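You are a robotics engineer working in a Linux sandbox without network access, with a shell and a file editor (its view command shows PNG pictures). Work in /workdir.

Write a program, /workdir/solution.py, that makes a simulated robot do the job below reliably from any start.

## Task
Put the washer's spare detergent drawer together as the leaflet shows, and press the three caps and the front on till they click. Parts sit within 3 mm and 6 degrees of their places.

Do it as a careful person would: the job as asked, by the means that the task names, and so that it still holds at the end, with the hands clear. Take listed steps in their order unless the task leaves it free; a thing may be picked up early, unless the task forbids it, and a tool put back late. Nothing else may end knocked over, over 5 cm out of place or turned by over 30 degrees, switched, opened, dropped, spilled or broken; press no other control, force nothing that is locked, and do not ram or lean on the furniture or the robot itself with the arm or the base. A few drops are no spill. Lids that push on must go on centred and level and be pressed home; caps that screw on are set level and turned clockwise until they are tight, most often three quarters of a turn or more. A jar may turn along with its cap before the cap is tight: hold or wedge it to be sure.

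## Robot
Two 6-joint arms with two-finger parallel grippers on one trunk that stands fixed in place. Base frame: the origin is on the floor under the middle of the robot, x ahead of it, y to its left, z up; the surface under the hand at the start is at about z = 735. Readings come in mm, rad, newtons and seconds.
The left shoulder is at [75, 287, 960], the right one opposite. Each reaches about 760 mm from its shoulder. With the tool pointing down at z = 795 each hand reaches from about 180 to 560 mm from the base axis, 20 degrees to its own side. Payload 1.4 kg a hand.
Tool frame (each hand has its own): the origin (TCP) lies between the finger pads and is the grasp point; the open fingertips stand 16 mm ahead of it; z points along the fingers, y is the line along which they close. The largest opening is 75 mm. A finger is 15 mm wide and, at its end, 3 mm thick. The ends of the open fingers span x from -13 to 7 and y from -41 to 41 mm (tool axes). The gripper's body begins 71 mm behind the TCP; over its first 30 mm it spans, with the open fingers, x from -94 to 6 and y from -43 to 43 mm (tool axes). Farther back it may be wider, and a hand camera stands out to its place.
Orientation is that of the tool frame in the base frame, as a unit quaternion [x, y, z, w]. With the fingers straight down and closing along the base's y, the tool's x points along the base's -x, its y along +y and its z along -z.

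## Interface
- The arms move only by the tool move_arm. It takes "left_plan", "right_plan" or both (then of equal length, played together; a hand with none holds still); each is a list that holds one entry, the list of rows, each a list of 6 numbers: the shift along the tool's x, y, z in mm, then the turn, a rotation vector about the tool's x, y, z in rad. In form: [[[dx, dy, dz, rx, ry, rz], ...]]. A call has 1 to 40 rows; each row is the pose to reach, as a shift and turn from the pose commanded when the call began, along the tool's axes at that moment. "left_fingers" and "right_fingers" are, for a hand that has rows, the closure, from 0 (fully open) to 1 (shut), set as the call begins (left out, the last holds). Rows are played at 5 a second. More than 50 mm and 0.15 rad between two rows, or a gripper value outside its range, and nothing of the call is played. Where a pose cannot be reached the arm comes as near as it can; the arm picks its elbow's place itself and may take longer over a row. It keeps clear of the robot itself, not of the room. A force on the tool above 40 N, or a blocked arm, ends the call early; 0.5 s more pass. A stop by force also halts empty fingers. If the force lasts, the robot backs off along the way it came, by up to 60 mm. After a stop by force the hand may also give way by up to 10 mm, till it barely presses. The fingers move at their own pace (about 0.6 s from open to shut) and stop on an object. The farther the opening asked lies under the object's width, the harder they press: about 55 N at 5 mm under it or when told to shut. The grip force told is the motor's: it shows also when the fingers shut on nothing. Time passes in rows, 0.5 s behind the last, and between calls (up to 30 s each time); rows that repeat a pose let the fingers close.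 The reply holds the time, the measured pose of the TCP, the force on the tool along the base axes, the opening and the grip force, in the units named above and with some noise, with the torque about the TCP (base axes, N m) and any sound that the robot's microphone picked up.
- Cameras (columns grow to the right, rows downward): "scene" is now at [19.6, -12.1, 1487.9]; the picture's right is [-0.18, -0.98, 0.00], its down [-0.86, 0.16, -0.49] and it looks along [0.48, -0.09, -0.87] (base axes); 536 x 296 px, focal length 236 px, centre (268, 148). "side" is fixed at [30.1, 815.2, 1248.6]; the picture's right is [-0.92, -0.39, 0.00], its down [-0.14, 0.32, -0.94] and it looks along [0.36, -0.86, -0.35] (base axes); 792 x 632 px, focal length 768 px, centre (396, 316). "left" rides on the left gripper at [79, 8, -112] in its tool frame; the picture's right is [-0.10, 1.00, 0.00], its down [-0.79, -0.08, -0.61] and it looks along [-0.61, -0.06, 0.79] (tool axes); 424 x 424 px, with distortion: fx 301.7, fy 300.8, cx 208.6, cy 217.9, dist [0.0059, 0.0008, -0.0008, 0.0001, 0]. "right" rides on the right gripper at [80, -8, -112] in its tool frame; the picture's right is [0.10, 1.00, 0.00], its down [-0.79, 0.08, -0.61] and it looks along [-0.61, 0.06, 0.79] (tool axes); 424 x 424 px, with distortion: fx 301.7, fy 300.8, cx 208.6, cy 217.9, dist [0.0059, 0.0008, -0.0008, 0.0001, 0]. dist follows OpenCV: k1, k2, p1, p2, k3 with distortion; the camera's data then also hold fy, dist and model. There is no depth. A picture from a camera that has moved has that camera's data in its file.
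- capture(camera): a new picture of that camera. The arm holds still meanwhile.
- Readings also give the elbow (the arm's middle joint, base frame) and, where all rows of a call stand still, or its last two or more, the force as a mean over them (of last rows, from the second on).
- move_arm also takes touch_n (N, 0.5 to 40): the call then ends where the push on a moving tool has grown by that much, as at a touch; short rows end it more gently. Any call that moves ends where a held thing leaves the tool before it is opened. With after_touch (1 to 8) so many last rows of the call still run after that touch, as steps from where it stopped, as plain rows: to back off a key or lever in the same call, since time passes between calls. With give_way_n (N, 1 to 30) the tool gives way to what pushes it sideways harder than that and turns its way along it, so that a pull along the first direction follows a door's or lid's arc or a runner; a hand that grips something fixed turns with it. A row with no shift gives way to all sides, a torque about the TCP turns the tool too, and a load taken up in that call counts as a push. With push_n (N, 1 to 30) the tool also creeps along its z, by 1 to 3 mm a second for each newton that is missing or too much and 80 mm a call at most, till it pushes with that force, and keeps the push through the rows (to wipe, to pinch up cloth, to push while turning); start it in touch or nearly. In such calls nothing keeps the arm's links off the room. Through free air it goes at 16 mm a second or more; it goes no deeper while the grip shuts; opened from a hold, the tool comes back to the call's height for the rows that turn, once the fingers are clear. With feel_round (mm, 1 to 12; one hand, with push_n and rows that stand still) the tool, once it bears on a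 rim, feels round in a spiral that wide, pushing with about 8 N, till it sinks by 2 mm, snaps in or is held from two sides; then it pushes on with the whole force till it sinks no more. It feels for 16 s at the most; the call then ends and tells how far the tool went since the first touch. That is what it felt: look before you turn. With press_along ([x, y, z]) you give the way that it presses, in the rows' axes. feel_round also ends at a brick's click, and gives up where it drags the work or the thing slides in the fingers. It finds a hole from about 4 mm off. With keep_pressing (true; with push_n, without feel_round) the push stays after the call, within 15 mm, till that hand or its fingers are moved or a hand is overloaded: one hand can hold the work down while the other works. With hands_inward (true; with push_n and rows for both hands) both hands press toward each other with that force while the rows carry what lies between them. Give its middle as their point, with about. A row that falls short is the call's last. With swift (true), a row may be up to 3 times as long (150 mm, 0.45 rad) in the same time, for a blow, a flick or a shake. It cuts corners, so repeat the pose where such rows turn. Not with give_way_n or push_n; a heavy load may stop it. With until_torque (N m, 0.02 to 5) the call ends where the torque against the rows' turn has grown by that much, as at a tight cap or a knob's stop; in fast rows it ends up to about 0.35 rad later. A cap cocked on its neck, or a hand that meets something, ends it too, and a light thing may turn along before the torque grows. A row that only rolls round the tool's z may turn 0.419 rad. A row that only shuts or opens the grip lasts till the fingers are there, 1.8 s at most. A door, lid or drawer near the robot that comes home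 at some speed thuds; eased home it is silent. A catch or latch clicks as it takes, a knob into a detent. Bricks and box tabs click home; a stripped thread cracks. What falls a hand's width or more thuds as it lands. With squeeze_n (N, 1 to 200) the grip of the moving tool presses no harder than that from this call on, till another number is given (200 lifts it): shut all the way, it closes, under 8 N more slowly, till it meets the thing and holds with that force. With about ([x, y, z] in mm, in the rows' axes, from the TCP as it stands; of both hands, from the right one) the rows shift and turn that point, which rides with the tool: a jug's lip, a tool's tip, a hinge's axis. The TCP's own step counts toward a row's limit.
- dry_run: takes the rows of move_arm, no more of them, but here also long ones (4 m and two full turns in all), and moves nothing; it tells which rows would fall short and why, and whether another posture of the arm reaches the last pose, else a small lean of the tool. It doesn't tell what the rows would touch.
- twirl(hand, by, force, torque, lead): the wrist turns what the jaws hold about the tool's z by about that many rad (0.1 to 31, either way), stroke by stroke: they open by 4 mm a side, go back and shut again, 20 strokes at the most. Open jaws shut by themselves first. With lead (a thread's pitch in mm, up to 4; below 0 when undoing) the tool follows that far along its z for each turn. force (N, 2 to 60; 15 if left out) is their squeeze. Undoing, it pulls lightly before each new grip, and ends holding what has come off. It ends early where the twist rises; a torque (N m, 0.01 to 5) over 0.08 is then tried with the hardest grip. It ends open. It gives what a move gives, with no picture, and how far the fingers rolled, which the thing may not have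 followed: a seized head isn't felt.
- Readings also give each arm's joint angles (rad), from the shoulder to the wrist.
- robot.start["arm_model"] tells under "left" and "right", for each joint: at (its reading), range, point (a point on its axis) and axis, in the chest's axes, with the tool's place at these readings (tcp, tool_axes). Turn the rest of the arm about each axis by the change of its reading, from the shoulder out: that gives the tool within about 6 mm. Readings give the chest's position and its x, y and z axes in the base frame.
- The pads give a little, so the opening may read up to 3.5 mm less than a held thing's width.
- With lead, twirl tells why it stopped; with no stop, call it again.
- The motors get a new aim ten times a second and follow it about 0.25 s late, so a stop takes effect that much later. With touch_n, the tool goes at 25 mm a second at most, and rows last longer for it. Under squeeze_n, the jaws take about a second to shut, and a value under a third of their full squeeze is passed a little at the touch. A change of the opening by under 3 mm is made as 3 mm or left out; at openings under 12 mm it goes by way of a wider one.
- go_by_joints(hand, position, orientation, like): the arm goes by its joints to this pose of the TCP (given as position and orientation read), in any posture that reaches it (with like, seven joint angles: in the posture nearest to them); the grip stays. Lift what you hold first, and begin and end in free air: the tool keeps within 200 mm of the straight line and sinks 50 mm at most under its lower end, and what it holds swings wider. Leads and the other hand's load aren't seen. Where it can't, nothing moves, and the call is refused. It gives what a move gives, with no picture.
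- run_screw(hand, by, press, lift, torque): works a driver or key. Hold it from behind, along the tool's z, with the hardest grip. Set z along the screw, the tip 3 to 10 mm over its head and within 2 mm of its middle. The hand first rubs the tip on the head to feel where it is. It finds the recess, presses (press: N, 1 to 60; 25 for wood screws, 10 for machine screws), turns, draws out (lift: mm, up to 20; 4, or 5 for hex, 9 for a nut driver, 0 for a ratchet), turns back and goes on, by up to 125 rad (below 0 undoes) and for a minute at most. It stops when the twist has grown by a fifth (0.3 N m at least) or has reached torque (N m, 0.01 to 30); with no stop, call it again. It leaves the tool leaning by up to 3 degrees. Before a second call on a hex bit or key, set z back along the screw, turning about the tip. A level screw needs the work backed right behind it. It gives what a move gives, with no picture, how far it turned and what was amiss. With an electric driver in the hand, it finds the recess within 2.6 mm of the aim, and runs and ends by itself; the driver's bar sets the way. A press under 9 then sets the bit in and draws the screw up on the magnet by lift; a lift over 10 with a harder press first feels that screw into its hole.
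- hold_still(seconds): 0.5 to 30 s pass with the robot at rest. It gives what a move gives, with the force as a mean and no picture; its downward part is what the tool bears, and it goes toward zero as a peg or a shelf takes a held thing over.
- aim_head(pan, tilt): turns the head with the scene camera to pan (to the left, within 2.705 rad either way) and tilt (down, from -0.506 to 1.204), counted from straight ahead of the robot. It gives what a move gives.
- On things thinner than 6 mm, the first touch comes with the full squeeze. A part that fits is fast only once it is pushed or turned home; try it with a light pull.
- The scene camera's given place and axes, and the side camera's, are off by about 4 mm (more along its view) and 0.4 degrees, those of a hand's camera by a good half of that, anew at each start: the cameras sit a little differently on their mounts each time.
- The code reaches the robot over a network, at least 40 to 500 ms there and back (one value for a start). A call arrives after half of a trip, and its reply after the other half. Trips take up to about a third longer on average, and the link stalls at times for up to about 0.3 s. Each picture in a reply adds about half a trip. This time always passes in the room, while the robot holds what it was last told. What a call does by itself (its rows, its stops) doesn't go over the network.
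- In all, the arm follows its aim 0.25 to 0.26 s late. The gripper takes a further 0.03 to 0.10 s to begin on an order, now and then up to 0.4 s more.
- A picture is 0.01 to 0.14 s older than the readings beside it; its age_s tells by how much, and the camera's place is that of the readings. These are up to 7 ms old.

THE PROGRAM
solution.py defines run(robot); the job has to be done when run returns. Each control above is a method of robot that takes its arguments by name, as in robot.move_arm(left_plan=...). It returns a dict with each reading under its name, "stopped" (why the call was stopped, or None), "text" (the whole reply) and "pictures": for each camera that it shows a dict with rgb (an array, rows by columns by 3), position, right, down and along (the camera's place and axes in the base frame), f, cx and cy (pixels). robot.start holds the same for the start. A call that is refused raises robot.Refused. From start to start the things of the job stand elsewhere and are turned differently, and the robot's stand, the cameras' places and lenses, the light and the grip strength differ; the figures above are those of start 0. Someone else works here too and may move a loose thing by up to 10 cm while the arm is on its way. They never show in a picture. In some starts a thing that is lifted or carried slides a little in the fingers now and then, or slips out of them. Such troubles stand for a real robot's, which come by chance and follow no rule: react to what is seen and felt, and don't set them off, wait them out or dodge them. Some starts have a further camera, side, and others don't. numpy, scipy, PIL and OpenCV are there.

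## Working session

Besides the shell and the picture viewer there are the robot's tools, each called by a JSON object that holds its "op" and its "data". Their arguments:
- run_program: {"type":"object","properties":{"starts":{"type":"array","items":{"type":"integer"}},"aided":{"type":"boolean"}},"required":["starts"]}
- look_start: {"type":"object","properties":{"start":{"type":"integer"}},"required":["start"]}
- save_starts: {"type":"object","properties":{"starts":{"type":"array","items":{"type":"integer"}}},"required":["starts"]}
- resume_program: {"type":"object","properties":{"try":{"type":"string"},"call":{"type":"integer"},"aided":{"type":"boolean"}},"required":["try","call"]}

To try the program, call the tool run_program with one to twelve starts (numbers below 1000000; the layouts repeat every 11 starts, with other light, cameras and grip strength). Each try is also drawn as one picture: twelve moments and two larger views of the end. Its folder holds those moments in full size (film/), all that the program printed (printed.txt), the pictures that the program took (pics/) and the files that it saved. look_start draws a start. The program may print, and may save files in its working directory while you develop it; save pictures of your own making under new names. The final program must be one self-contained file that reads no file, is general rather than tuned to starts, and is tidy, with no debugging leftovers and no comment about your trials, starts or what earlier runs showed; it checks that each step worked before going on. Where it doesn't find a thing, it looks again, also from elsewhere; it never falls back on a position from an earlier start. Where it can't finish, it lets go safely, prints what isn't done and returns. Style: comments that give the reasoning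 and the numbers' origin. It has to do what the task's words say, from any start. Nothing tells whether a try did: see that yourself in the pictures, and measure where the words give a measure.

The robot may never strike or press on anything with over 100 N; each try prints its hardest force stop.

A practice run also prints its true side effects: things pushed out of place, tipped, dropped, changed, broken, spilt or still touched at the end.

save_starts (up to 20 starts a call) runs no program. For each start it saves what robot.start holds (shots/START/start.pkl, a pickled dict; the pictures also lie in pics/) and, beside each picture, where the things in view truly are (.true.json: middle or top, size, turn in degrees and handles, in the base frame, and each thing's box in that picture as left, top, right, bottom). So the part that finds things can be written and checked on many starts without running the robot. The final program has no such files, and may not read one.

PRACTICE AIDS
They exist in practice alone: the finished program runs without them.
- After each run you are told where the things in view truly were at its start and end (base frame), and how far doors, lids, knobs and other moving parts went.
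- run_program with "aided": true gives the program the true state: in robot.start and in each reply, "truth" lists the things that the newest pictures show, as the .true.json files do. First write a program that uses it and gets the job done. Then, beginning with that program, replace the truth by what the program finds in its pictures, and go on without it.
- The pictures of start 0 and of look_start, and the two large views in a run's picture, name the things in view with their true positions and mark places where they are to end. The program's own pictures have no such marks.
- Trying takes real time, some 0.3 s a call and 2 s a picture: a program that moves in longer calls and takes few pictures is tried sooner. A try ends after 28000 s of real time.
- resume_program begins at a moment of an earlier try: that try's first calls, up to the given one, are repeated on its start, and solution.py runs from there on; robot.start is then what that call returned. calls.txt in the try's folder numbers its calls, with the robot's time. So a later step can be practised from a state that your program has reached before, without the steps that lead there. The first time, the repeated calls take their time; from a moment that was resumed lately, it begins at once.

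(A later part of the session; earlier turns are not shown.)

```bash
cd /workdir && cat src/60_things*
```

```text
# ------------------------------------------------------------------ things

TABLE_TOP, BOARD_TOP = 735., 744.
STANDS = (275, -65), (335, -65)             # where the dividers' stands are fixed on the board
PEGS = (275, 25), (335, 25), (-305, 30)     # and the pegs for the caps


def grips(middle, half, closing, width, opening, depth, cost=0., turns=range(-180, 180, 15), heading=-Z, sink=0.):
    """Grips on a face with this middle and half size, `width` thick along `closing`.

    The fingers point along `heading`, turned about `closing` by each of `turns` (degrees),
    and their tips reach `depth` past the face's border; from there they feel their way down
    by up to `sink`.
    """
    for angle, y in itertools.product(turns, (closing, -closing)):
        z = turn(closing * angle * DEG) @ heading
        border = np.min(np.divide(half, np.abs(z) + 1e-9))
        tool = frame(np.transpose([np.cross(y, z), y, z]), middle - z * (border - depth + FINGER[0, 0]))
        yield Grip(tool, width, opening, cost, sink)


Grip = namedtuple('Grip', 'tool width opening cost sink')
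LEANS = range(-45, 46, 15)
TAB = 29.4


def shell_grips():
    """Walls near the middle are pinched; the outer one serves once the pockets are filled."""
    walls = ((-6, .5, 25), Y, 0), ((-43.5, 30, 25), X, 1), ((31.5, 30, 25), X, 1), ((-12, -61, 25), Y, 3)
    return [grip for place, across, cost in walls for grip in grips(place, 10, across, 3, 22, 20, cost, LEANS)]


def insert_grips():
    """Across its 56 mm it goes into the shell; the other grips only turn it over or fetch it."""
    middle, half = (0, 0, 22.9), (35.2, 28, 22.9)
    return [*grips(middle, half, Y, 56, 75, 16), *grips(middle, half, X, 70.4, 75, 16, 16),
            *grips(middle, half, Z, 45.7, 70, 16, 2, heading=X),
            *grips((33.8, 0, 35), 10.7, X, 2.8, 20, 19, 1, LEANS),
            *grips((0, 26.6, 35), 10.7, Y, 2.8, 18, 19, 1, LEANS)]


def cap_grips():
    """By its head; by its tube or its two ends to fetch one that lies awkwardly."""
    return [*grips((0, 0, 40.2), 1.6, Y, 23.6, 42, 9.6, 0, [*range(-135, 136, 15), -50, 50]),
            *grips((0, 0, 12), 8.75, Y, 17.5, 34, 14, 2, [*range(-135, -44, 15), *range(45, 136, 15)]),
            *grips((0, 0, 20.9), 11.8, Z, 41.8, 62, 15, 2, [0], X)]


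def divider_grips():
    """By the tab's faces. One that has fallen is taken by its faces wherever they stand free, or
    by two edges; those are so thin that the fingertips go down till they touch what it lies on."""
    found = [*grips((0, 0, 44), 12, X, 2.7, 22, 19, 0, LEANS), *grips((0, 0, 48), 8, Y, TAB, 48, 16, 1, (-20, 0, 20))]
    found += grips((0, 0, 16), (1, 28.4, 16), X, 2.7, 22, 16, 2, range(60, 301, 30))
    edges = [((0, 0, 44), Y, TAB, 1), ((0, 0, 9), Y, 56.8, 4), ((0, 0, 23), Y, 56.8, 4), ((0, 0, 28), Z, 55.9, 4)]
    edges += [((0, side * 22.5, 16), Z, 31.7, 6) for side in (-1, 1)]
    for middle, closing, width, cost in edges:
        for angle in LEANS:
            found += grips(middle, 0, closing, width, width + 18, -3, cost + abs(angle) / 10, [angle], X, 9)
    return found


def front_grips():
    """From above it is held at y = -30, where the inner finger ends over the open channel. The
    other grips turn it over: by its corners, and across its height from before or behind."""
    found = [*grips((0, -30, 46), 6.7, X, 26.6, 54, 10, 0, (-30, -15, 0, 15, 30))]
    for side in (-1, 1):
        found += grips((0, side * 60, 42), 11, X, 26.6, 54, 22, 1, [-side * a for a in (15, 30, 45, 60, 75)])
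        found += grips((0, side * 63, 9), 9, X, 26.6, 54, 18, 2, [side * a for a in (15, 30, 45, 60)], Z)
        found += grips((6, side * 25, 26.4), 7.3, Z, 52.7, 75, 17, 1, range(-60, 61, 15), -X)
        found += grips((8, side * 30, 26.4), 0, Z, 52.7, 75, 0, 2, [side * a for a in (0, 15, 30, 45, 60)], X)
    return found


# A seat leaves under 1 mm of play a side, and the arm is sure only to 2 mm. So a part is tipped
# and held off to one side (`clear`) till its lowest `corner` is past the rim; then it is led back
# till it bears on the rim's side, which lines it up. Its last edge is `lead` mm above that corner.
Hook = namedtuple('Hook', 'corner tip clear lead')


def hooks(corners, degrees, clear):
    """Hooks that tip a part toward each of these corners; `clear` counts toward the corner too."""
    ways = [unit(np.sign(np.round(corner, 3))) for corner in corners]
    return [Hook(np.array(corner, float), degrees * DEG * np.cross(Z, way), clear * way, 0)
            for corner, way in zip(corners, ways)]


def upward(direction):
    return align(direction, Z) if direction[2] > -1 else rx(np.pi)


class Thing(Node):
    """A part. `ups` are those of its own directions that can point up when it rests: it is
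    laid out on one of the first `usual` and set down on one of the first `steady` of them.
    `fold` counts the turns about its z that leave it the same."""

    def __init__(self, belief, name, solids, colour, ups=(Z,), usual=1, steady=1, fold=1, grips=(), spacing=3.):
        super().__init__(belief)
        self.steady = steady
        self.weight = 0.        # N
        self.name, self.colour, self.solids = name, colour, solids
        self.shape = self.figure = Shape(solids, spacing)       # its figure takes in the parts that sit in it
        self.rests = [upward(up) for up in ups]
        self.ways = self.rests[:usual], self.rests[usual:]
        self.size = np.sqrt(np.prod(np.sort(self.shape.half)[1:]))      # half its width as it shows from above
        self.symmetries = frame(rz(np.arange(fold) * 2 * np.pi / fold))
        self.grips = [grip for grip in grips if self.takes(grip)]
        self.failures = np.zeros((2, len(self.grips)))     # by arm and grip
        self.known = False      # whether it has been found
        self.sharp = False      # whether a hand camera has seen how it lies
        self.snaps = False      # whether it has yet to snap in
        self.done = False
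        self.host = self.seat = self.entry = self.stop = self.hooks = self.crown = None
        self.in_shell = frame()
        self.source = None      # where it was last picked up

    def belongs(self, host, seat, entry, hooks, crown, stop=0., snaps=False):
        """Its place in `host` when it is home, how far above that it meets the host's rim, how it
        gets past that, the spot on it that is pressed, and how high it stays unless pressed."""
        self.host, self.seat, self.entry, self.hooks = host, shift(*seat), entry, hooks
        self.crown, self.stop, self.snaps = np.array(crown, float), stop, snaps
        self.in_shell = host.in_shell @ self.seat

    def offset(self):
        """How far it is from home (mm) and how far it is turned from it (degrees)."""
        poses = inverse(self.seat) @ self.seen_from(self.host)[0] @ self.symmetries
        return min(to_step(poses), key=lambda step: norm(step[3:])) / spreads(1, 1)

    def sit(self, height, doubt):
        """Takes it to be in its seat, about this high; the seat's play is all that it can be off."""
        self.put(self.host, self.seat @ shift(z=height), spreads((0.5, 0.5, doubt), 0.6))

    @property
    def seated(self):
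        """Whether it is in its seat, or so far in that pressing will bring it home."""
        offset = self.offset()
        return self.known and norm(offset[:2]) < 3.5 and -4 < offset[2] < self.entry - 3 and norm(offset[3:]) < 11

    def lose(self, place):
        """Forgets where it is, but for a guess at a place on the table."""
        self.put(None, shift(*place, BOARD_TOP), spreads(30, 30))
        self.known = self.sharp = False

    def takes(self, grip):
        """Whether the fingers stay clear of the part's other walls, open and nearly shut."""
        return not any(self.shape.holds(carry(grip.tool @ shift(x, 0, z), finger_shape(width).point)).any()
                       for width in (grip.width + 2, grip.opening) for x, z in ((0, 0), (-2, 2), (2, 2)))

    def resting(self, rest, x, y, level, yaw):
        """Poses in which the thing rests with its middle over (x, y)."""
        origin = -rest @ self.shape.middle * (1, 1, 0) - Z * (self.shape.corners @ rest[2]).min()
        return frame(rz(yaw), np.stack(np.broadcast_arrays(x, y, level), -1)) @ frame(rest, origin)

    def breadth(self, poses):
        """How much of it a camera sees at these poses in its frame, against its broadest side."""
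        facing = np.abs(unit(poses[..., None, :3, 3]) @ poses[..., :3, :3])[..., 0, :]
        return facing @ unit(1 / self.shape.half)

    @property
    def centre(self):
        return carry(self.pose, self.shape.middle[None])[0]


@lru_cache
def finger_shape(width):
    return Shape(finger_solids(width), 2., creases=False)


class Scene:
    """Where the things are, as far as the cameras have shown."""

    def __init__(self, robot):
        self.robot = robot
        self.belief = belief = Belief()
        self.arms = [Arm(robot, side, belief) for side in ('left', 'right')]
        self.head = Camera(belief, Node(belief), frame(), spreads((3, 3, 5), 0.4))
        colours = {'green': GREEN, 'yellow': YELLOW, 'blue': BLUE}
        lying = np.array([np.cos(4.5 * DEG), 0, np.sin(4.5 * DEG)])     # a cap's head props it up
        self.board = Thing(belief, 'board', BOARD, WOOD, spacing=10)
        self.shell = Thing(belief, 'shell', shell_solids(), WHITE, grips=shell_grips(), spacing=4)
        self.front = Thing(belief, 'front', front_solids(), WHITE, (Z, X, Y, -Y, -X, -Z), 2, 4, 1, front_grips())
        self.inserts = [Thing(belief, name + ' insert', insert_solids(colour), colour, (Z, X, Y, -Z), 1, 3, 2,
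                              insert_grips()) for name, colour in colours.items()]
        self.caps = [Thing(belief, name + ' cap', cap_solids(colour), colour, (Z, lying, -Z), 2, 2, 24, cap_grips(), 2)
                     for name, colour in colours.items()]
        self.dividers = [Thing(belief, name + ' divider', DIVIDER, GREY, (X,), 1, 1, 2, divider_grips(), 2)
                         for name in ('first', 'second')]
        for divider, x in zip(self.dividers, SLOTS):
            divider.belongs(self.shell, (x, -30.25, FLOOR), 32, hooks([28.4 * Y, -28.4 * Y], 8, -2), (0, 0, 55.9))
        for insert, cap in zip(self.inserts, self.caps):
            insert.belongs(self.shell, (POCKETS[insert.colour], 30.75, 3.35), 31.65,
                           hooks(box(-35.2, 35.2, -28, 28, 0, 0)[::2], 8, -3.2), (0, 0, 38.8), 24)
            cap.belongs(insert, (0, 0, 18), 20.8, hooks(5.3 * rz(np.arange(8) * 45 * DEG) @ X, 12, 2), (0, 0, 41.8), snaps=True)
        # The 4 mm slot between the front's plate and tongue is 7 mm behind its middle. The plate
        # reaches 19.5 mm lower than the tongue, so the front needs no tipping.
        self.front.belongs(self.shell, (125.5, 0, 2), 13.5, [Hook(-5 * X, 0 * X, 2.5 * X, 19.5)], (-7.5, 0, 52.7), snaps=True)
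        self.shell.weight, self.front.weight = 2.6, 0.9
        self.stands = [Thing(belief, 'stand', STAND, WOOD) for _ in STANDS]
        self.pegs = [Thing(belief, 'peg', PEG, WOOD) for _ in PEGS]
        self.leaflet = Thing(belief, 'leaflet', LEAFLET, PRINT, spacing=10)
        # In this order each thing can be told from what is left unexplained by those before it.
        self.parts = [self.shell, *self.inserts, self.front, *self.caps, *self.dividers]
        self.things = [self.board, self.leaflet, *self.stands, *self.pegs, *self.parts]
        self.top = self.room = np.full(PLAN_SIZE, 1000.)        # maps over PLAN
        self.site = frame()             # where the drawer is put together

    def take_stock(self):
        """Fits of the shell go astray by a wall's thickness once parts hide it, so those that are
        home become part of its figure."""
        solids = [(carry(part.in_shell, corners), colour) for part in self.parts[1:] if part.done
                  for corners, colour in part.solids]
        self.shell.figure = Shape(self.shell.solids + solids, 4)

    # Taking pictures

    def photograph(self, arm):
        view = View(self.robot.capture(camera=arm.side)['pictures'][arm.side], arm.camera)
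        view.free[305:] = 0     # the gripper's body
        for corners, _ in finger_solids(arm.width):
            view.free &= 1 - view.silhouette(corners, inverse(arm.camera.local))
        view.free = cv2.erode(view.free, np.ones((7, 7), np.uint8))
        return view

    def calibrate(self, arm):
        """Finds the camera's colour cast from the table, and how it sits on the hand from the
        outline of the open fingers."""
        view = View(self.robot.capture(camera=arm.side)['pictures'][arm.side], arm.camera)
        view.free[200:] = 0
        balanced = view.balance(PLAN[(np.minimum(self.top, self.room).ravel() > 30) & (self.inside_board(*PLAN.T) < -30)])
        view.free[:255] = 1
        guess = inverse(arm.camera.local)
        fingers, spread = finger_shape(FULL_WIDTH), np.diag(spreads(2.5, 0.2) ** 2)
        starts = view.slide(fingers, [guess], 18)[:1]
        pose, share, _ = view.fit(fingers, starts[0][1], guess, spread, reaches=(8, 6, 4, 3, 2, 2))
        if share > 0.5:
            arm.camera.put(arm, inverse(pose), spreads(0.5, 0.2))
        return share > 0.5 and balanced

    def overview(self, pan=0., tilt=0.95):
        self.robot.aim_head(pan=pan, tilt=tilt)
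        picture = self.robot.capture(camera='scene')['pictures']['scene']
        self.head.parent.local = camera_pose(picture)
        return View(picture, self.head)

    # Finding things in them

    def company(self, view, thing, pose):
        """The things that may hide this one at `pose`, as (shape, pose in the camera's frame)."""
        into, company = inverse(view.camera.pose), []
        here = unit(carry(into @ pose, thing.figure.middle[None])[0])
        for other in self.things[1:]:
            there = carry(into, other.centre[None])[0]
            near = norm(np.cross(here, there)) < norm(thing.figure.half) + norm(other.shape.half) + 30
            if other.known and other is not thing and near and not (other.done and thing is self.shell):
                company.append((other.shape, into @ other.pose))
        return company

    def best_fit(self, view, thing, trials, others):
        """Fits from each (start, guess, spread); gives the best as (score, pose, information)."""
        best = -np.inf, None, None
        for start, guess, spread in trials:
            pose, share, information = view.fit(thing.figure, start, guess, spread, others, (6, 4, 3, 2, 2))
            step = to_step(inverse(guess) @ pose)
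            score = (share * view.agreement(thing.figure, pose, others)
                     - 0.003 * step @ np.linalg.solve(spread, step))
            if score > best[0]:
                best = score, pose, information
        return best

    def fit_near(self, view, thing, guess, spread, others):
        """The best fit among the poses that this forecast allows."""
        pixel = norm(guess[:3, 3]) / view.focal[0]
< truncated lines 274-314 >
...f.fit_near(view, front, guess @ twin, np.diag(spreads(3, 3) ** 2), others) for twin in twins]
        scores = [score * (0.75 + 0.25 * view.marking(front.shape, pose, others)) for score, pose, _ in fits]
        LOG('      twins', np.round(scores, 2))  # DEV
        if max(scores) > scores[0] + 0.07:
            front.attach(None, twins[np.argmax(scores)])
            front.loosen(spreads(3, 3))
            self.follow(view, front, 0.)

    def expected(self, view, but):
        """For each colour, the pixels where other known things account for it; and their edges."""
        into = inverse(view.camera.pose)
        colours, edges = view.render([(t.shape, into @ t.pose) for t in self.things if t.known and t is not but])
        return np.moveaxis(ALIKE[colours], -1, 0), edges

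    def level(self, x, y):
        """The height of the table or board at these places."""
        if not self.board.known:
            return np.full(np.shape(x), TABLE_TOP)
        return np.where(self.inside_board(x, y) > 0, BOARD_TOP, TABLE_TOP)

    def inside_board(self, x, y):
        """How far places lie inside the board's outline."""
        flat = (np.stack([x, y], -1) - self.board.pose[:2, 3]) @ self.board.pose[:2, :2]
        return (self.board.shape.half[:2] - np.abs(flat)).min(-1)

    def from_above(self, view, image, height):
        """A picture's values at the cells of PLAN, taken at this height."""
        pixels = view.project(carry(inverse(view.camera.pose), np.c_[PLAN, np.ones(len(PLAN)) * height]))
        return (view.read(image, pixels) * view.shows(pixels)).reshape(PLAN_SIZE).astype(np.float32)

    def patches(self, view, thing, clues, lift, within, apart):
        """Places, the likeliest first, where these clues make a patch of the thing's size when
        seen from above; with `apart`, one that stands out from its surroundings."""
        patch = self.from_above(view, clues, self.level(*PLAN.T) + lift) * (self.top > 0)
        patch = blur(patch, 0.6 * thing.size / CELL) - apart * blur(patch, 1.5 * thing.size / CELL)
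        patch.flat[norm(PLAN - thing.centre[:2], axis=1) > within] = 0
        while patch.max() > 0.01:
            spot = PLAN[patch.argmax()]
            patch.flat[norm(PLAN - spot, axis=1) < 1.3 * thing.size] = 0
            yield spot

    def hunt(self, view, thing, ways, least, within=np.inf):
        """Searches a picture for a thing that rests on the table, up to `within` mm from where it
        was. `ways` are lists of its rests, the likelier first. Gives the pose or None."""
        view = view.toned_down(0.8 * self.expected(view, thing)[0])
        spots = self.patches(view, thing, view.colours[thing.colour], thing.shape.half.min(), within, True)
        yaws = np.arange(-120, -59, 4) if thing is self.board else np.arange(0, 360, 15 if thing.size < 80 else 7.5)
        best = least, None
        for rests, (x, y) in itertools.product(filter(len, ways), itertools.islice(spots, 4)):
            if best[1] is not None and best[0] > 0.55:
                break
            poses = [thing.resting(rest, x, y, self.level(x, y), yaw * DEG) for rest in rests
                     for yaw in yaws if abs(rest[2, 2]) < 0.9 or yaw < 360 / len(thing.symmetries)]
            found = self.try_poses(view, thing, poses, rests)
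            # An odd way of lying has to fit clearly better than a likelier one.
            if found[0] > best[0] + 0.03 * (best[1] is not None):
                best = found
        LOG('      hunt', thing.name, round(best[0], 2), best[1] is not None)  # DEV
        return best

    def try_poses(self, view, thing, poses, rests):
        """The best fit near any of these resting poses, as (score, pose)."""
        camera = view.camera.pose
        others = self.company(view, thing, poses[0])
        reach = int((0.7 * thing.size + 12) * view.focal[0] / norm(poses[0][:3, 3] - camera[:3, 3]))
        # Sliding ignores perspective, so the best poses are set down anew and slid again.
        for keep in 8, 6, 4:
            found = view.slide(thing.figure, inverse(camera) @ poses, reach, others)
            poses = [self.settled(thing, camera @ pose, rests) for _, pose in found[:keep]]
            poses, reach = np.reshape(poses, (-1, 4, 4)), reach // 2 + 2
        spread = self.doubt(thing, 30, 20) + spreads(2, 0.3)
        trials = [(pose, pose, thing.noise(spread, camera @ pose)) for pose in inverse(camera) @ poses]
        score, pose, _ = self.best_fit(view, thing, trials, others)
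        if pose is None:
            return 0., None
        score *= min(view.faces(thing.figure, pose, others)[2] / 0.5, 1)
        # A piece of a shirt has more of its colour all round it.
        outside = cv2.distanceTransform(1 - view.silhouette(thing.figure.corners, pose), cv2.DIST_L2, 3)
        ring = view.colours[thing.colour][(outside > 2) & (outside < 7)]
        return score * (1 - ring.sum() / max(len(ring), 1)), camera @ pose

    def tumbles(self, view, part, clues):
        """Poses, in the camera's frame, in which a fallen part might explain these clues; the best
        80 of some thousand chance ones, each slid to where it suits best."""
        into, found = inverse(view.camera.pose), []
        # Many land nearly upright, and the broad shell always does. The others may also have any
        # other turn; each lies within about 15 degrees of a sample.
        count = 1 if len(part.symmetries) > 2 else 3
        turns = turn(RANDOM.normal(size=(120 * count, 3)) * 12 * DEG) @ rz(np.arange(0, 360, 3 / count) * DEG)
        if part is not self.shell:
            turns = np.concatenate([turns, Rotation.random(400 * count, RANDOM).as_matrix()])
        for x, y in itertools.islice(self.patches(view, part, clues, 20, NEARBY, False), 3):
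            # Most reach down to the table or the shell's floor, a few lie on the shell's rim.
            poses = np.array([into @ part.resting(axes, x, y, self.level(x, y) + 3 + 30 * RANDOM.random() ** 3, 0.)
                              for axes in turns])
            reach = int((0.7 * part.size + 8) * view.focal[0] / norm(poses[0, :3, 3]))
            slid = view.slide(part.figure, poses[part.breadth(poses) > 0.3], reach, leeway=4)
            # Chance alone scores 0.8; what is more than that counts by the area that bears it out.
            found += [((score - 0.8) * np.sqrt(part.breadth(pose)), pose) for score, pose in slid]
        return [pose for _, pose in ranked(found)[:80]]

    def rummage(self, view, part, likely):
        """Searches a picture for a part that has fallen and may lean on anything, and tries the
        `likely` poses too. Gives the best fits as (score, pose)."""
        camera, shape = view.camera.pose, part.figure
        colours, rims = self.expected(view, part)
        # A part shows by its colour where that isn't expected, and by edges that are new.
        clues = np.tensordot(ALIKE[part.colour], view.colours, 1) * (
            0.3 * (1 - colours[part.colour]) ** 2 + view.contours.max(0) * (1 - rims))
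        view = view.toned_down(0.25 * colours, 0.7 * rims)

        def judge(pose, reaches=(8, 6, 4, 3)):
            others = self.company(view, part, camera @ pose)
            pose, share, _ = view.fit(shape, pose, pose, np.diag(spreads(5, 12) ** 2), others, reaches)
            corners = carry(camera @ pose, shape.corners)
            low = corners[:, 2].min() - self.level(*corners.mean(0)[:2])
            # What is seen edge-on or in part fits by chance too easily; nothing floats or sinks in.
            trust = min(part.breadth(pose) / 0.5, 1) * min(view.faces(shape, pose, others)[2] / 0.8, 1)
            trust *= np.exp(-((low - np.clip(low, -2, 40)) / 8) ** 2)
            return trust * share * (0.3 + 0.7 * view.agreement(shape, pose, others)), pose

        def varied(pose, change):
            return judge(pose @ frame(place=shape.middle) @ change @ frame(place=-shape.middle))

        likely = [judge(inverse(camera) @ pose) for pose in likely]
        fits = ranked([*map(judge, self.tumbles(view, part, clues)), *likely])
        for _ in range(2):
            fits = ranked(fits + [varied(pose, to_pose(RANDOM.normal(size=6) * spreads(3, 12)))
                                  for _, pose in fits[:5] for _ in range(6)])
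        # A boxy part has much the same outline when it lies on another side, but other faces are plain.
        flips = [frame(flip) for flip in Rotation.create_group('O').as_matrix()
                 if np.abs(np.abs(flip) @ shape.half - shape.half).max() < 0.4 * shape.half.max()]
        twins = ranked([varied(pose, flip) for _, pose in fits[:1] for flip in flips])
        fits = [judge(pose, (3, 2, 2)) for _, pose in fits[:5] + twins[:10] + likely]
        fits = [(score * view.plainness(shape, pose, self.company(view, part, camera @ pose)), camera @ pose)
                for score, pose in fits]
        LOG('      rummage', part.name, np.round([score for score, _ in fits], 2))  # DEV
        return fits

    def adopt(self, view, thing, pose, resting=True):
        """Takes a thing to be at a pose that a search gave, if there is one."""
        if pose is None:
            return False
        thing.put(None, self.settled(thing, pose) if resting else pose,
                  self.doubt(thing, 8, 5) if resting else spreads(8, 12))
        thing.known, thing.sharp = True, view.camera is not self.head
        self.follow(view, thing, 0.)
        return True

    def search(self, view, part):
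        """Seeks a part near where it was, however it lies. Fits that are right score over 0.55
        on the open table, and over 0.3 among other things."""
        score, pose = self.hunt(view, part, part.ways, 0.2, NEARBY)
        if score > 0.55:
            return self.adopt(view, part, pose)
        likely = [pose] * (pose is not None) + [part.pose] * part.known
        # One that was lost over its seat may have fallen in.
        if part.host and part.host.done and norm(part.offset()[:2]) < NEARBY:
            likely += [part.host.pose @ part.seat @ shift(z=z) for z in np.linspace(0, part.entry - 4, 4)]
        # Lying plainly on the table is the likelier, so that counts a third more.
        fits = [(score * (3 + self.rests(part, pose)), pose) for score, pose in self.rummage(view, part, likely)
                if score > 0.3]
        if not fits:
            return False
        pose = ranked(fits)[0][1]
        self.adopt(view, part, pose, self.rests(part, pose))
        if part.host and part.host.done and part.seated:
            part.sit(max(part.offset()[2], 0), 4)
            self.follow(view, part, 0.)
        return True

    def doubt(self, thing, across, yaw):
        """Spreads of a resting pose. Small things may be propped on the board's 9 mm edge."""
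        height, tilt = (0.4, 0.15) if thing in (self.board, self.shell) else (4, 5)
        return spreads((across, across, height), (tilt, tilt, yaw))

    def survey(self, view):
        """The first search: the table, the board with what is fixed on it, then the parts."""
        view.balance(PLAN[(np.abs(PLAN - (425, 0)) < (225, 450)).all(1)])
        self.map_table(view)
        if not self.adopt(view, self.board, self.hunt(view, self.board, self.board.ways, 0.2)[1]):
            return False
        # The leaflet leans back 20 cm behind the board's middle, square to the table.
        self.leaflet.put(None, frame(ry(30 * DEG), self.board.pose[:3, 3] + 200 * X), spreads((20, 20, 0.5), (0.1, 1, 4)))
        self.leaflet.known = True
        self.follow(view, self.leaflet, 0.2)
        for fixture, (x, y) in zip(self.stands + self.pegs, STANDS + PEGS):
            fixture.put(self.board, shift(x, y, BOARD_TOP - TABLE_TOP), spreads(2, 0.5))
            fixture.known = True
        for divider, stand in zip(self.dividers, self.stands):
            divider.put(stand, frame(), spreads(0.5, 0.7))
            divider.known = True
        for part in self.parts[:-2]:
            self.adopt(view, part, self.hunt(view, part, part.ways[:1], 0.2)[1])
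        self.map_obstacles(view)
        SEEN(self, view)  # DEV
        return True

    def map_table(self, view):
        """Notes how far inside the table's top each place is; the top is the outline of the
        largest patch of its colour."""
        bare = self.from_above(view, view.colours[TABLE], TABLE_TOP) > 0.5
        _, patches, sizes, _ = cv2.connectedComponentsWithStats(bare.astype(np.uint8))
        cells = np.argwhere(patches == 1 + sizes[1:, cv2.CC_STAT_AREA].argmax())[:, ::-1]
        top = cv2.fillConvexPoly(np.zeros(PLAN_SIZE, np.uint8), cv2.convexHull(cells), 1)
        # Beyond x = 760 nothing is in reach.
        top = cv2.erode(top, np.ones((3, 3))) * (PLAN[:, 0] < 760).reshape(PLAN_SIZE)
        self.top = cv2.distanceTransform(top, cv2.DIST_L2, 5) * CELL

    def map_obstacles(self, view):
        """Notes how far each place is from anything that is neither bare table nor a known thing."""
        into = inverse(view.camera.pose)
        known = sum(view.silhouette(t.shape.corners, into @ t.pose) for t in self.things if t.known)
        # The table looks green where it is in deep shadow.
        harmless = view.colours[TABLE] + view.colours[GREEN] + cv2.dilate(known, np.ones((5, 5)))
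        foreign = (self.from_above(view, harmless, TABLE_TOP) < 0.5).astype(np.uint8)
        # Nearer than x = 225 the picture shows the floor and the plate that carries the arms.
        foreign *= (PLAN[:, 0] > 225).reshape(PLAN_SIZE)
        foreign = cv2.morphologyEx(foreign, cv2.MORPH_OPEN, np.ones((5, 5)))
        self.room = cv2.distanceTransform(1 - foreign, cv2.DIST_L2, 5) * CELL

    def rests(self, part, pose):
        """Whether a part at this pose lies level on the table."""
        rest, middle = self.settled(part, pose), part.shape.middle[None]
        level = ((pose @ part.symmetries)[:, 2, :3] @ rest[2, :3]).max() > np.cos(6 * DEG)
        return bool(level and norm(carry(rest, middle) - carry(pose, middle)) < 7)

    def settled(self, thing, pose, rests=None):
        """The resting pose that comes nearest to this one."""
        pose = pose @ thing.symmetries
        rest, pose = max(itertools.product(thing.rests if rests is None else rests, pose),
                         key=lambda pair: pair[0][2] @ pair[1][2, :3] - 1e-6 * norm(pair[1] - pose[0]))
        x, y, _ = carry(pose, thing.shape.middle[None])[0]
        level = TABLE_TOP if thing is self.board else self.level(x, y)
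        spin = pose[:3, :3] @ rest.T
        return thing.resting(rest, x, y, level, np.arctan2(spin[1, 0] - spin[0, 1], spin[0, 0] + spin[1, 1]))


CELL = 5.
PLAN = np.transpose(grid(np.arange(100, 900, CELL), np.arange(-900, 900, CELL)))    # the table, from above
PLAN_SIZE = 160, 360
NEARBY = 130.       # how far round a place a hand camera searches
RANDOM = np.random.default_rng(0)
SAMPLES = RANDOM.normal(size=(24, 6)) * np.sign(np.arange(24))[:, None]
```

```bash
cd /workdir && sed -n 268,318p src/60_things.py; cat src/40_belief.py
```

```text
                best = score, pose, information
        return best

    def fit_near(self, view, thing, guess, spread, others):
        """The best fit among the poses that this forecast allows."""
        pixel = norm(guess[:3, 3]) / view.focal[0]
        reach = int(np.clip(3 * np.sqrt(spread.diagonal()[:3].max()) / pixel, 4, 60))
        starts = guess @ to_pose(SAMPLES[:4 + min(reach, 20)] @ np.linalg.cholesky(spread).T)
        starts = [guess] + [pose for _, pose in view.slide(thing.figure, starts, reach, others)[:3]]
        return self.best_fit(view, thing, [(start, guess, spread) for start in starts], others)

    def follow(self, view, thing, least=0.35):
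        """Looks for a thing where it is believed to be, and learns from it. None if out of sight."""
        guess, slope = thing.seen_from(view.camera)
        others = self.company(view, thing, thing.pose)
        if view.faces(thing.figure, guess, others)[2] < 0.2:
            return None
        # Any fit may be off by 0.15 pixels. Its distance rests on the thing's size in the picture,
        # and light and blur move that by most of a pixel.
        middle = carry(guess, thing.figure.middle[None])[0]
        pixel = norm(middle) / view.focal[0]
        ray = middle @ guess[:3, :3] * 0.7 * pixel / np.median(thing.figure.half)
        spread = slope @ self.belief.covariance @ slope.T + block_diag(
            EYE * (0.15 * pixel) ** 2 + np.outer(ray, ray), EYE * (0.05 * DEG) ** 2)
        score, pose, information = self.fit_near(view, thing, guess, spread, others)
        FOLLOWED(self, view, thing, score, guess, pose)  # DEV
        # It may have slid in the fingers or been nudged; that is believed if it fits clearly better.
        held = isinstance(thing.parent, Arm)
        if view.camera is not self.head and (held or score < 0.55) and not (thing.host and thing.parent is thing.host):
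            astray = spreads((1, 0.2, 5), (0.3, 10, 0.3)) if held else self.doubt(thing, 6, 5)
            wider = spread + thing.noise(astray)
            fit = self.fit_near(view, thing, guess, wider, others)
            if fit[0] > max(least, score + 0.05):
                thing.loosen(astray)
                spread, (score, pose, information) = wider, fit
                LOG('      ASTRAY'); FOLLOWED(self, view, thing, score, guess, pose)  # DEV
        if score > least:
            self.belief.learn(slope, spread, to_step(inverse(guess) @ pose), information)
        return bool(score > least)

    def check_front(self, view):
        """The front's outline suits it just as well when it is turned over; the handle tells."""
        front = self.front
        guess, others = front.seen_from(view.camera)[0], self.company(view, front, front.pose)
        middle = front.shape.middle * Z
        twins = frame(turn(np.pi * np.eye(4, 3, -1)), middle) @ frame(place=-middle)
        fits = [self.fit_near(view, front, guess @ twin, np.diag(spreads(3, 3) ** 2), others) for twin in twins]
        scores = [score * (0.75 + 0.25 * view.marking(front.shape, pose, others)) for score, pose, _ in fits]
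        LOG('      twins', np.round(scores, 2))  # DEV
        if max(scores) > scores[0] + 0.07:
            front.attach(None, twins[np.argmax(scores)])


# ------------------------------------------------------------------ belief

def spreads(shifts, degrees):
    """Standard deviations of a pose, from mm and degrees."""
    return np.r_[np.ones(3) * shifts, np.ones(3) * degrees * DEG]


class Belief:
    """One Kalman filter over the errors of the arms and cameras and the poses of the things.

    The readings are off by up to 2 cm and 7 degrees and the fits leave under 1 mm, so
    everything is aimed by what the cameras see; the filter carries that from look to look.
    """

    def __init__(self):
        self.covariance = np.zeros((0, 0))
        self.members = []

    def enrol(self, member, spread):
        first = len(self.covariance)
        self.covariance = block_diag(self.covariance, np.diag(spread ** 2))
        self.members.append(member)
        return np.arange(first, first + len(spread))

    def loosen(self, entries, covariance, afresh=False):
        if afresh:
            self.covariance[entries] = self.covariance[:, entries] = 0
        self.covariance[np.ix_(entries, entries)] += covariance

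    def learn(self, slope, spread, step, information):
        """Takes in a fit that moved a pose by `step` from its forecast (covariance `spread`)."""
        gain = self.covariance @ slope.T @ np.linalg.inv(spread)
        left = np.linalg.inv(information + np.linalg.inv(spread))
        self.covariance -= gain @ (spread - left) @ gain.T
        self.covariance = (self.covariance + self.covariance.T) / 2
        for member in self.members:
            member.correct(gain[member.entries] @ step)


class Node:
    """A pose that rides on a parent: an arm, another node, or None for the room."""

    def __init__(self, belief, parent=None, local=frame(), spread=np.zeros(6)):
        self.belief, self.parent, self.local = belief, parent, local
        self.entries = belief.enrol(self, spread)

    @property
    def pose(self):
        return self.parent.pose @ self.local if self.parent else self.local

    def slope(self):
        """How a small step of this pose depends on the filter's entries."""
        own = np.eye(len(self.belief.covariance))[self.entries]
        return own + adjoint(inverse(self.local)) @ self.parent.slope() if self.parent else own

    def correct(self, step):
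        self.local = self.local @ to_pose(step)

    def seen_from(self, other):
        """This pose in another's frame, and its slope."""
        if other is None:
            return self.pose, self.slope()
        pose = inverse(other.pose) @ self.pose
        return pose, self.slope() - adjoint(inverse(pose)) @ other.slope()

    def attach(self, parent, symmetry=frame()):
        """Goes over to another parent, or to other axes of a symmetric thing, without moving."""
        pose, slope = self.seen_from(parent)
        change = np.eye(slope.shape[1])
        change[self.entries] = adjoint(inverse(symmetry)) @ slope
        self.belief.covariance = change @ self.belief.covariance @ change.T
        self.parent, self.local = parent, pose @ symmetry

    def noise(self, spread, local=None):
        """Covariance of this pose for spreads given along the parent's axes. What rides on an
        arm pivots about the TCP, anything else about its own origin."""
        local = self.local if local is None else local
        change = adjoint(inverse(local if isinstance(self.parent, Arm) else frame(local[:3, :3])))
        return change @ np.diag(spread ** 2) @ change.T

    def loosen(self, spread):
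        self.belief.loosen(self.entries, self.noise(spread))

    def put(self, parent, local, spread):
        self.parent, self.local = parent, local
        self.belief.loosen(self.entries, self.noise(spread), afresh=True)


class Camera(Node):
    gains = np.ones(3, np.float32)      # for red, green and blue; they undo its colour cast
```

```bash
cd /workdir && cat src/50_arm.py; cat dev/ed.py
```

```text
# -------------------------------------------------------------------- arms
# Joints: azimuth, shoulder, elbow, wrist pitch, wrist side, roll. The lengths (mm) are
# those of robot.start['arm_model'].

UPPER_ARM, FOREARM, WRIST, BEND = 264., 252.24, 74., 0.24017
TCP = np.array([44., 0, 166.2])                 # from the wrist's centre, in the tool's axes
HIGH = np.array([0, 0, 1.75, 1.25, 0, 0])       # hand drawn in, 26 cm over the table
STIFFNESS = np.array([80., 80, 80, 10, 10, 10]) * 1000      # N mm / rad, from presses on the table
APPROACH = np.array([0.5, 1, 0.6, -1.5, 0.5, 0.5])      # how the joints turn in a fine approach: about straight down
FULL_WIDTH = 75.

# A finger's cuts along the tool's z: (z, least x, thickness), from its outline in the pictures.
FINGER = np.array([(16, -6.2, 2.7), (-10.5, -27, 7.5), (-34, -50, 17.3), (-60, -95, 28)])


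class Trouble(Exception):
    """A step didn't go as planned."""


class Blocked(Trouble):
    """No grip on a part leads anywhere."""

    def __init__(self, part):
        super().__init__(f'the {part.name} can\'t be gripped')
        self.part = part


def finger_solids(width):
    solids = []
    for side in (-1, 1):
        cuts = [box(x, 5.5, side * width / 2, side * (width / 2 + thick), z, z)[::2] for z, x, thick in FINGER]
        solids += [(np.vstack(pair), GREY) for pair in zip(cuts, cuts[1:])]
    return solids


def densify(way):
    """Joint angles along a way, at most 3 degrees apart."""
    parts = [np.linspace(a, b, 2 + int(np.abs(b - a).max() / (3 * DEG)))[1:] for a, b in zip(way, way[1:])]
    return np.vstack([way[0], *parts])


def link_angles(q):
    """How far the upper arm, the forearm and the wrist lean from upright."""
    return np.cumsum(q[..., 1:4], -1) - (0, BEND, 0)


def weight_torque(q):
    """Torque of the arm's weight on each joint (N m), for links of 1.5, 1.0 and 0.9 kg."""
    lean = link_angles(q)
    torque = np.zeros(q.shape)
    torque[..., 3:0:-1] = np.cumsum((np.sin(lean) * (7.9, 4.5, 1.4))[..., ::-1], -1)
    torque[..., 4] = -0.5 * np.sin(q[..., 4]) * np.cos(lean[..., 2])
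    return torque


def friction(q):
    """How far each joint trails its command while it moves (measured in free moves)."""
    return ((0.28, 0.37, 0.7, 0.55, 0.75, 0.65) + np.abs(weight_torque(q)) * (0, 0.1, 0.05, 0.3, 0.2, 0)) * DEG


class Arm:
    """An arm's kinematics, its errors and its plain moves.

    The errors are five sets of six: joint offsets, sag under weight, a shift and turn of
    the hand along the room's axes, gear play, and what each move adds by chance. Their
    spreads come from comparing readings with pictures of the shell from many sides.
    """
    OFFSET, SAG, DRIFT, PLAY, CHANCE = np.arange(30).reshape(5, 6)
    SPREAD = np.r_[np.array([.6, 1.2, .9, 2.2, 1, 2.4, 0, .1, .1, .1, .1, 0]) * DEG,
                   spreads((6, 3, 4), (.7, .4, .4)), np.full(6, .08 * DEG), np.full(6, .04 * DEG)]

    def __init__(self, robot, side, belief):
        self.robot, self.side, self.belief = robot, side, belief
        left = side == 'left'
        self.number = 0 if left else 1
        self.base = np.array([60, 300 if left else -300, 960.])
        self.signs = np.array([-1, 1, 1, 1, 1, -1] if left else [1, 1, 1, 1, -1, 1])
        self.limits = np.sort(self.from_readings(np.transpose(robot.start['arm_model'][side]['range'])), 0)
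        self.parking = HIGH + (85 * DEG * np.sign(self.base[1]), 0, 0, 0, 0, 0)
        self.reply = robot.start
        self.command = self.read_pose()
        self.heading = np.zeros(6)      # the way that each joint moved last
        self.trim = np.zeros(6)         # what the last fine approach needed beyond friction()
        self.error = np.zeros(30)
        self.error[self.PLAY[0]] = -0.15 * DEG
        self.entries = belief.enrol(self, self.SPREAD)
        mount = inverse(self.command) @ camera_pose(robot.start['pictures'][side])
        self.camera = Camera(belief, self, mount, spreads(2.5, 0.25))
        self.aim = None                 # the command that ended the last fine approach
        self.held = self.grip = None    # the part in the fingers and the number of the grip on it
        self.snapped = False            # whether a snap was heard since this was last cleared

    def from_readings(self, angles):
        """The third of the seven readings is a dummy; the side joint reads 90 degrees when straight."""
        return (np.delete(angles, 2, -1) - (0, 0, 0, 0, np.pi / 2, 0)) * self.signs

    def read_pose(self):
        axes = Rotation.from_quat(self.reply[self.side + '_orientation']).as_matrix()
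        return frame(axes, self.reply[self.side + '_position'])

    @property
    def q(self):
        return self.from_readings(self.reply[self.side + '_joint angles'])

    @property
    def width(self):
        return self.reply[self.side + '_width']

    @property
    def holding(self):
        """Empty fingers shut to 0; the thinnest part keeps them over 2 mm apart."""
        return self.held is not None and self.width > max(1.2, self.held.grips[self.grip].width - 4)

    def forward(self, q):
        """The tool's pose as it is read at these joint angles."""
        lean = link_angles(q)
        out = 20 + np.sin(lean) @ (UPPER_ARM, FOREARM, WRIST)
        up = np.cos(lean) @ (UPPER_ARM, FOREARM, WRIST)
        axes = rz(q[..., 0]) @ ry(lean[..., 2] - np.pi) @ rx(q[..., 4]) @ DOWN @ rz(q[..., 5])
        wrist = np.stack([out * np.cos(q[..., 0]), out * np.sin(q[..., 0]), up], -1)
        return frame(axes, self.base + wrist + axes @ TCP)

    def backward(self, pose):
        """Joint angles that read as this pose; out of reach, the elbow comes out straight."""
        x, y, z = np.moveaxis(pose[..., :3, 3] - pose[..., :3, :3] @ TCP - self.base, -1, 0)
        azimuth = np.arctan2(y, x)
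        axes = rz(-azimuth) @ pose[..., :3, :3]
        lean = np.arctan2(axes[..., 0, 2], axes[..., 2, 2]) % (2 * np.pi)
        out, up = np.hypot(x, y) - 20 - WRIST * np.sin(lean), z - WRIST * np.cos(lean)
        cosine = (out ** 2 + up ** 2 - UPPER_ARM ** 2 - FOREARM ** 2) / (2 * UPPER_ARM * FOREARM)
        knee = np.arccos(np.clip(cosine, -1, 1))
        shoulder = np.arctan2(out, up) - np.arctan2(FOREARM * np.sin(knee), UPPER_ARM + FOREARM * np.cos(knee))
        return np.stack([azimuth, shoulder, knee + BEND, lean - shoulder - knee - BEND,
                         np.arcsin(np.clip(axes[..., 1, 2], -1, 1)),
                         np.arctan2(axes[..., 1, 0], axes[..., 1, 1])], -1)

    def slack(self, q):
        """The angle left to the nearest joint limit, or to an elbow that is nearly straight."""
        to_limits = np.minimum(q - self.limits[0], self.limits[1] - q).min(-1)
        return np.minimum(to_limits, q[..., 2] - BEND - 0.3)

    def joint_error(self, q, error):
        return (error[..., self.OFFSET] + error[..., self.SAG] * weight_torque(q)
                + error[..., self.PLAY] * self.heading + error[..., self.CHANCE])

    def true_pose(self, q, error=None):
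        error = self.error if error is None else error
        pose, drift = self.forward(q + self.joint_error(q, error)), error[..., self.DRIFT]
        return frame(turn(drift[..., 3:]) @ pose[..., :3, :3], pose[..., :3, 3] + drift[..., :3])

    def solve(self, pose):
        """The readings at which the tool truly has this pose."""
        drift = self.error[self.DRIFT]
        q = self.backward(frame(turn(-drift[3:]) @ pose[..., :3, :3], pose[..., :3, 3] - drift[:3]))
        return q - self.joint_error(q - self.joint_error(q, self.error), self.error)

    @property
    def pose(self):
        return self.true_pose(self.q)

    def slope(self):
        slope = np.zeros((6, len(self.belief.covariance)))
        nudged = self.true_pose(self.q, self.error + 1e-5 * np.eye(30))
        slope[:, self.entries] = to_step(inverse(self.pose) @ nudged).T / 1e-5
        return slope

    def correct(self, step):
        self.error = self.error + step

    def note(self, reply):
        """Takes new readings. The error model fits only nearby: it loses 1 mm in 20 degrees."""
        before, self.reply = self.q, reply
        self.snapped |= any(sound in str(reply.get('heard')) for sound in ('snap', 'click'))
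        change = self.q - before
        moved = np.abs(change) > 0.25 * DEG
        self.error[self.CHANCE[moved]] = 0
        self.belief.loosen(self.entries[self.CHANCE[moved]], np.diag(self.SPREAD[self.CHANCE[moved]] ** 2), True)
        self.belief.loosen(self.entries[self.DRIFT], np.diag(spreads(1, 0.15) ** 2) * norm(change) / (20 * DEG))
        self.heading = np.where(moved, np.sign(change), self.heading)

    def play(self, rows, width=None, **options):
        """Commands these joint angles one after the other."""
        goals = self.forward(np.clip(rows, self.limits[0] + DEG, self.limits[1] - DEG))
        poses = []
        for a, b in zip([self.command, *goals], goals):
            # A row may be 50 mm and 0.15 rad long.
            step = to_step(inverse(a) @ b)
            count = 1 + int(max(norm(step[:3]) / 48, norm(step[3:]) / 0.145))
            poses += list(between(a, b, np.arange(1, count + 1) / count))
        if width is not None:
            options[self.side + '_fingers'] = float(np.clip(1 - width / FULL_WIDTH, 0, 1))
        for first in range(0, len(poses), 40):
            part = np.array(poses[first:first + 40])
            plan = to_step(inverse(self.command) @ part).round(5).tolist()
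            self.note(self.robot.move_arm(**{self.side + '_plan': [plan]}, **options))
            self.command = part[-1]
            REPLY(self)  # DEV
            if self.reply['stopped'] or 'out of reach' in self.reply['text']:
                reason = self.reply['stopped'] or 'out of reach'
                self.reset_command()
                raise Trouble(f'the {self.side} arm halted: {reason}')
            if self.held and not self.holding:
                raise Trouble(f'the {self.held.name} slipped out of the fingers')

    def reset_command(self):
        """After a halt the command is unknown; going by joints to the present pose sets it anew."""
        self.command = self.read_pose()
        try:
            self.note(self.robot.go_by_joints(
                hand=self.side, position=self.command[:3, 3].tolist(), like=self.reply[self.side + '_joint angles'],
                orientation=Rotation.from_matrix(self.command[:3, :3]).as_quat().tolist()))
        except self.robot.Refused:
            pass

    def bend(self, q, force, point):
        """What to add to the joints' commands for a downward force at this point of the tool."""
        heights = carry(self.forward(q[..., None, :] + 1e-5 * np.eye(7, 6)), point[None])[..., 0, 2]
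        return force * (heights[..., 6:] - heights[..., :6]) / 1e-5 / STIFFNESS

    def carrying(self, q):
        """Commands that keep the joints at these angles under the held thing's weight."""
        if not self.held:
            return q
        return q - self.bend(q, self.held.weight, carry(self.held.local, self.held.shape.middle[None])[0])

    def move(self, way, width=None, speed=40.):
        """Goes through these joint angles at `speed` mm a row, leading each joint by its friction."""
        way = densify([self.q, *way])
        poses = self.forward(way)
        steps = to_step(inverse(poses[:-1]) @ poses[1:])
        # 0.003 rad of turn count as one mm of way.
        length = np.cumsum(np.r_[0, np.maximum(norm(steps[:, :3], axis=1), norm(steps[:, 3:], axis=1) / 0.003)])
        count = 2 + int(length[-1] / speed)
        share = np.convolve(np.ones(count) / count, (0.3, 0.4, 0.2, 0.1)).cumsum()      # eased in and out
        rows = np.transpose([np.interp(share * length[-1], length, joint) for joint in way.T])
        lead = friction(rows) * np.clip(np.diff(rows, axis=0, prepend=way[:1]) / (0.05 * DEG), -1, 1)
        lead[-3:] = lead[-4]
        rows = self.carrying(rows)
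        self.play([*(rows + lead), rows[-1] + lead[-1], rows[-1]], width)

    def line(self, *poses, speed=15.):
        """Goes straight from pose to pose."""
        legs = [between(a, b, np.linspace(0, 1, 6)[1:]) for a, b in zip([self.pose, *poses], poses)]
        self.move(self.solve(np.concatenate(legs)), speed=speed)

    def settle(self, pose, point, within, tries=2):
        """Brings `point` of the tool to its place in `pose`, coming from 2 cm higher up.

        Friction leaves a joint anywhere within a degree of its command, but the same slow
        approach repeats to about 0.5 mm, so it is repeated with what it lacked added.
        """
        for attempt in range(tries):
            goal = self.carrying(self.solve(pose))
            lead = friction(goal) * np.sign(APPROACH) + self.trim
            back = np.outer(0.6 ** np.arange(8), -2.4 * DEG * APPROACH)
            first = goal + back[0] - friction(goal) * np.sign(APPROACH)
            self.aim = goal + lead
            self.play([(self.q + first) / 2, first, first, *(goal + back[1:] + lead), self.aim, self.aim])
            lacking = self.solve(pose) - self.q
            self.trim = np.clip(self.trim + 0.6 * np.clip(lacking, -DEG, DEG), -2 * DEG, 2 * DEG)
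            miss = carry(self.pose, point[None])[0] - carry(pose, point[None])[0]
            LOG('   settle', miss.round(2), (lacking / DEG).round(2), (self.trim / DEG).round(2))  # DEV
            if np.abs(miss * (1, 1, 0.3)).max() < within and np.abs(lacking).max() < 0.6 * DEG:
                break

    def descend(self, depth):
        """Goes on from a fine approach, straight down, with the command that served there."""
        line = frame(place=np.outer((0, 0.2, 0.4, 0.6, 0.8, 1, 1), -Z * depth)) @ self.pose
        goals = self.solve(line)
        self.play(self.aim + goals[1:] - goals[0])

    def squeeze(self, force):
        """Shuts the fingers with this force (N); that takes them about a second."""
        self.play([self.backward(self.command)] * 7, 0, squeeze_n=force)

    def open(self, width):
        """Takes the command back to where the arm is, so that it won't spring, and opens the fingers."""
        self.play([self.q] * 7, width)

    def press(self, start, way, strongest):
        """From a touch at `start`, presses the fingertips straight down till something snaps.

        The wrist is soft, so each joint is commanded ahead by the bend that the force gives it.
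        The force grows by 2.5 N only while nothing yields, lest the arm shoot forward like a
        spring; once the tips have gone all the `way`, 8 N more are enough.
        """
        force, depth, tips = 4., 0., Z * FINGER[0, 0]
        while force <= strongest and not self.snapped:
            q = self.solve(shift(z=-depth - 2) @ start)
            self.play([q + self.bend(q, force - 1, tips), q + self.bend(q, force, tips)])
            before, depth = depth, max(depth, start[2, 3] - self.pose[2, 3])
            LOG('   press', force, (to_step(inverse(start) @ self.pose) / spreads(1, 1)).round(1), self.reply[self.side + '_wrist_force'], self.snapped)  # DEV
            if depth > way:
                strongest = min(strongest, force + 8)
            if depth < before + 1:
                force += 2.5
            if depth > min(way, 30) + 8:
                break
        q = self.solve(shift(z=-depth) @ start)
        self.play([q + self.bend(q, share * force, tips) for share in (0.6, 0.3, 0.1, 0)])
def sub(f,a,b,n=1):
    f='/workdir/src/'+f if '/' not in f else f
    import glob; f=glob.glob(f+'*')[0]
    s=open(f).read(); assert s.count(a)>=1,(f,a); assert n==0 or s.count(a)==1,('twice',f,a); open(f,'w').write(s.replace(a,b))
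def cut(f,a,b,new):
    import glob; f=glob.glob('/workdir/src/'+f+'*')[0]; s=open(f).read(); i=s.index(a); j=s.index(b,i); open(f,'w').write(s[:i]+new+s[j:])
```

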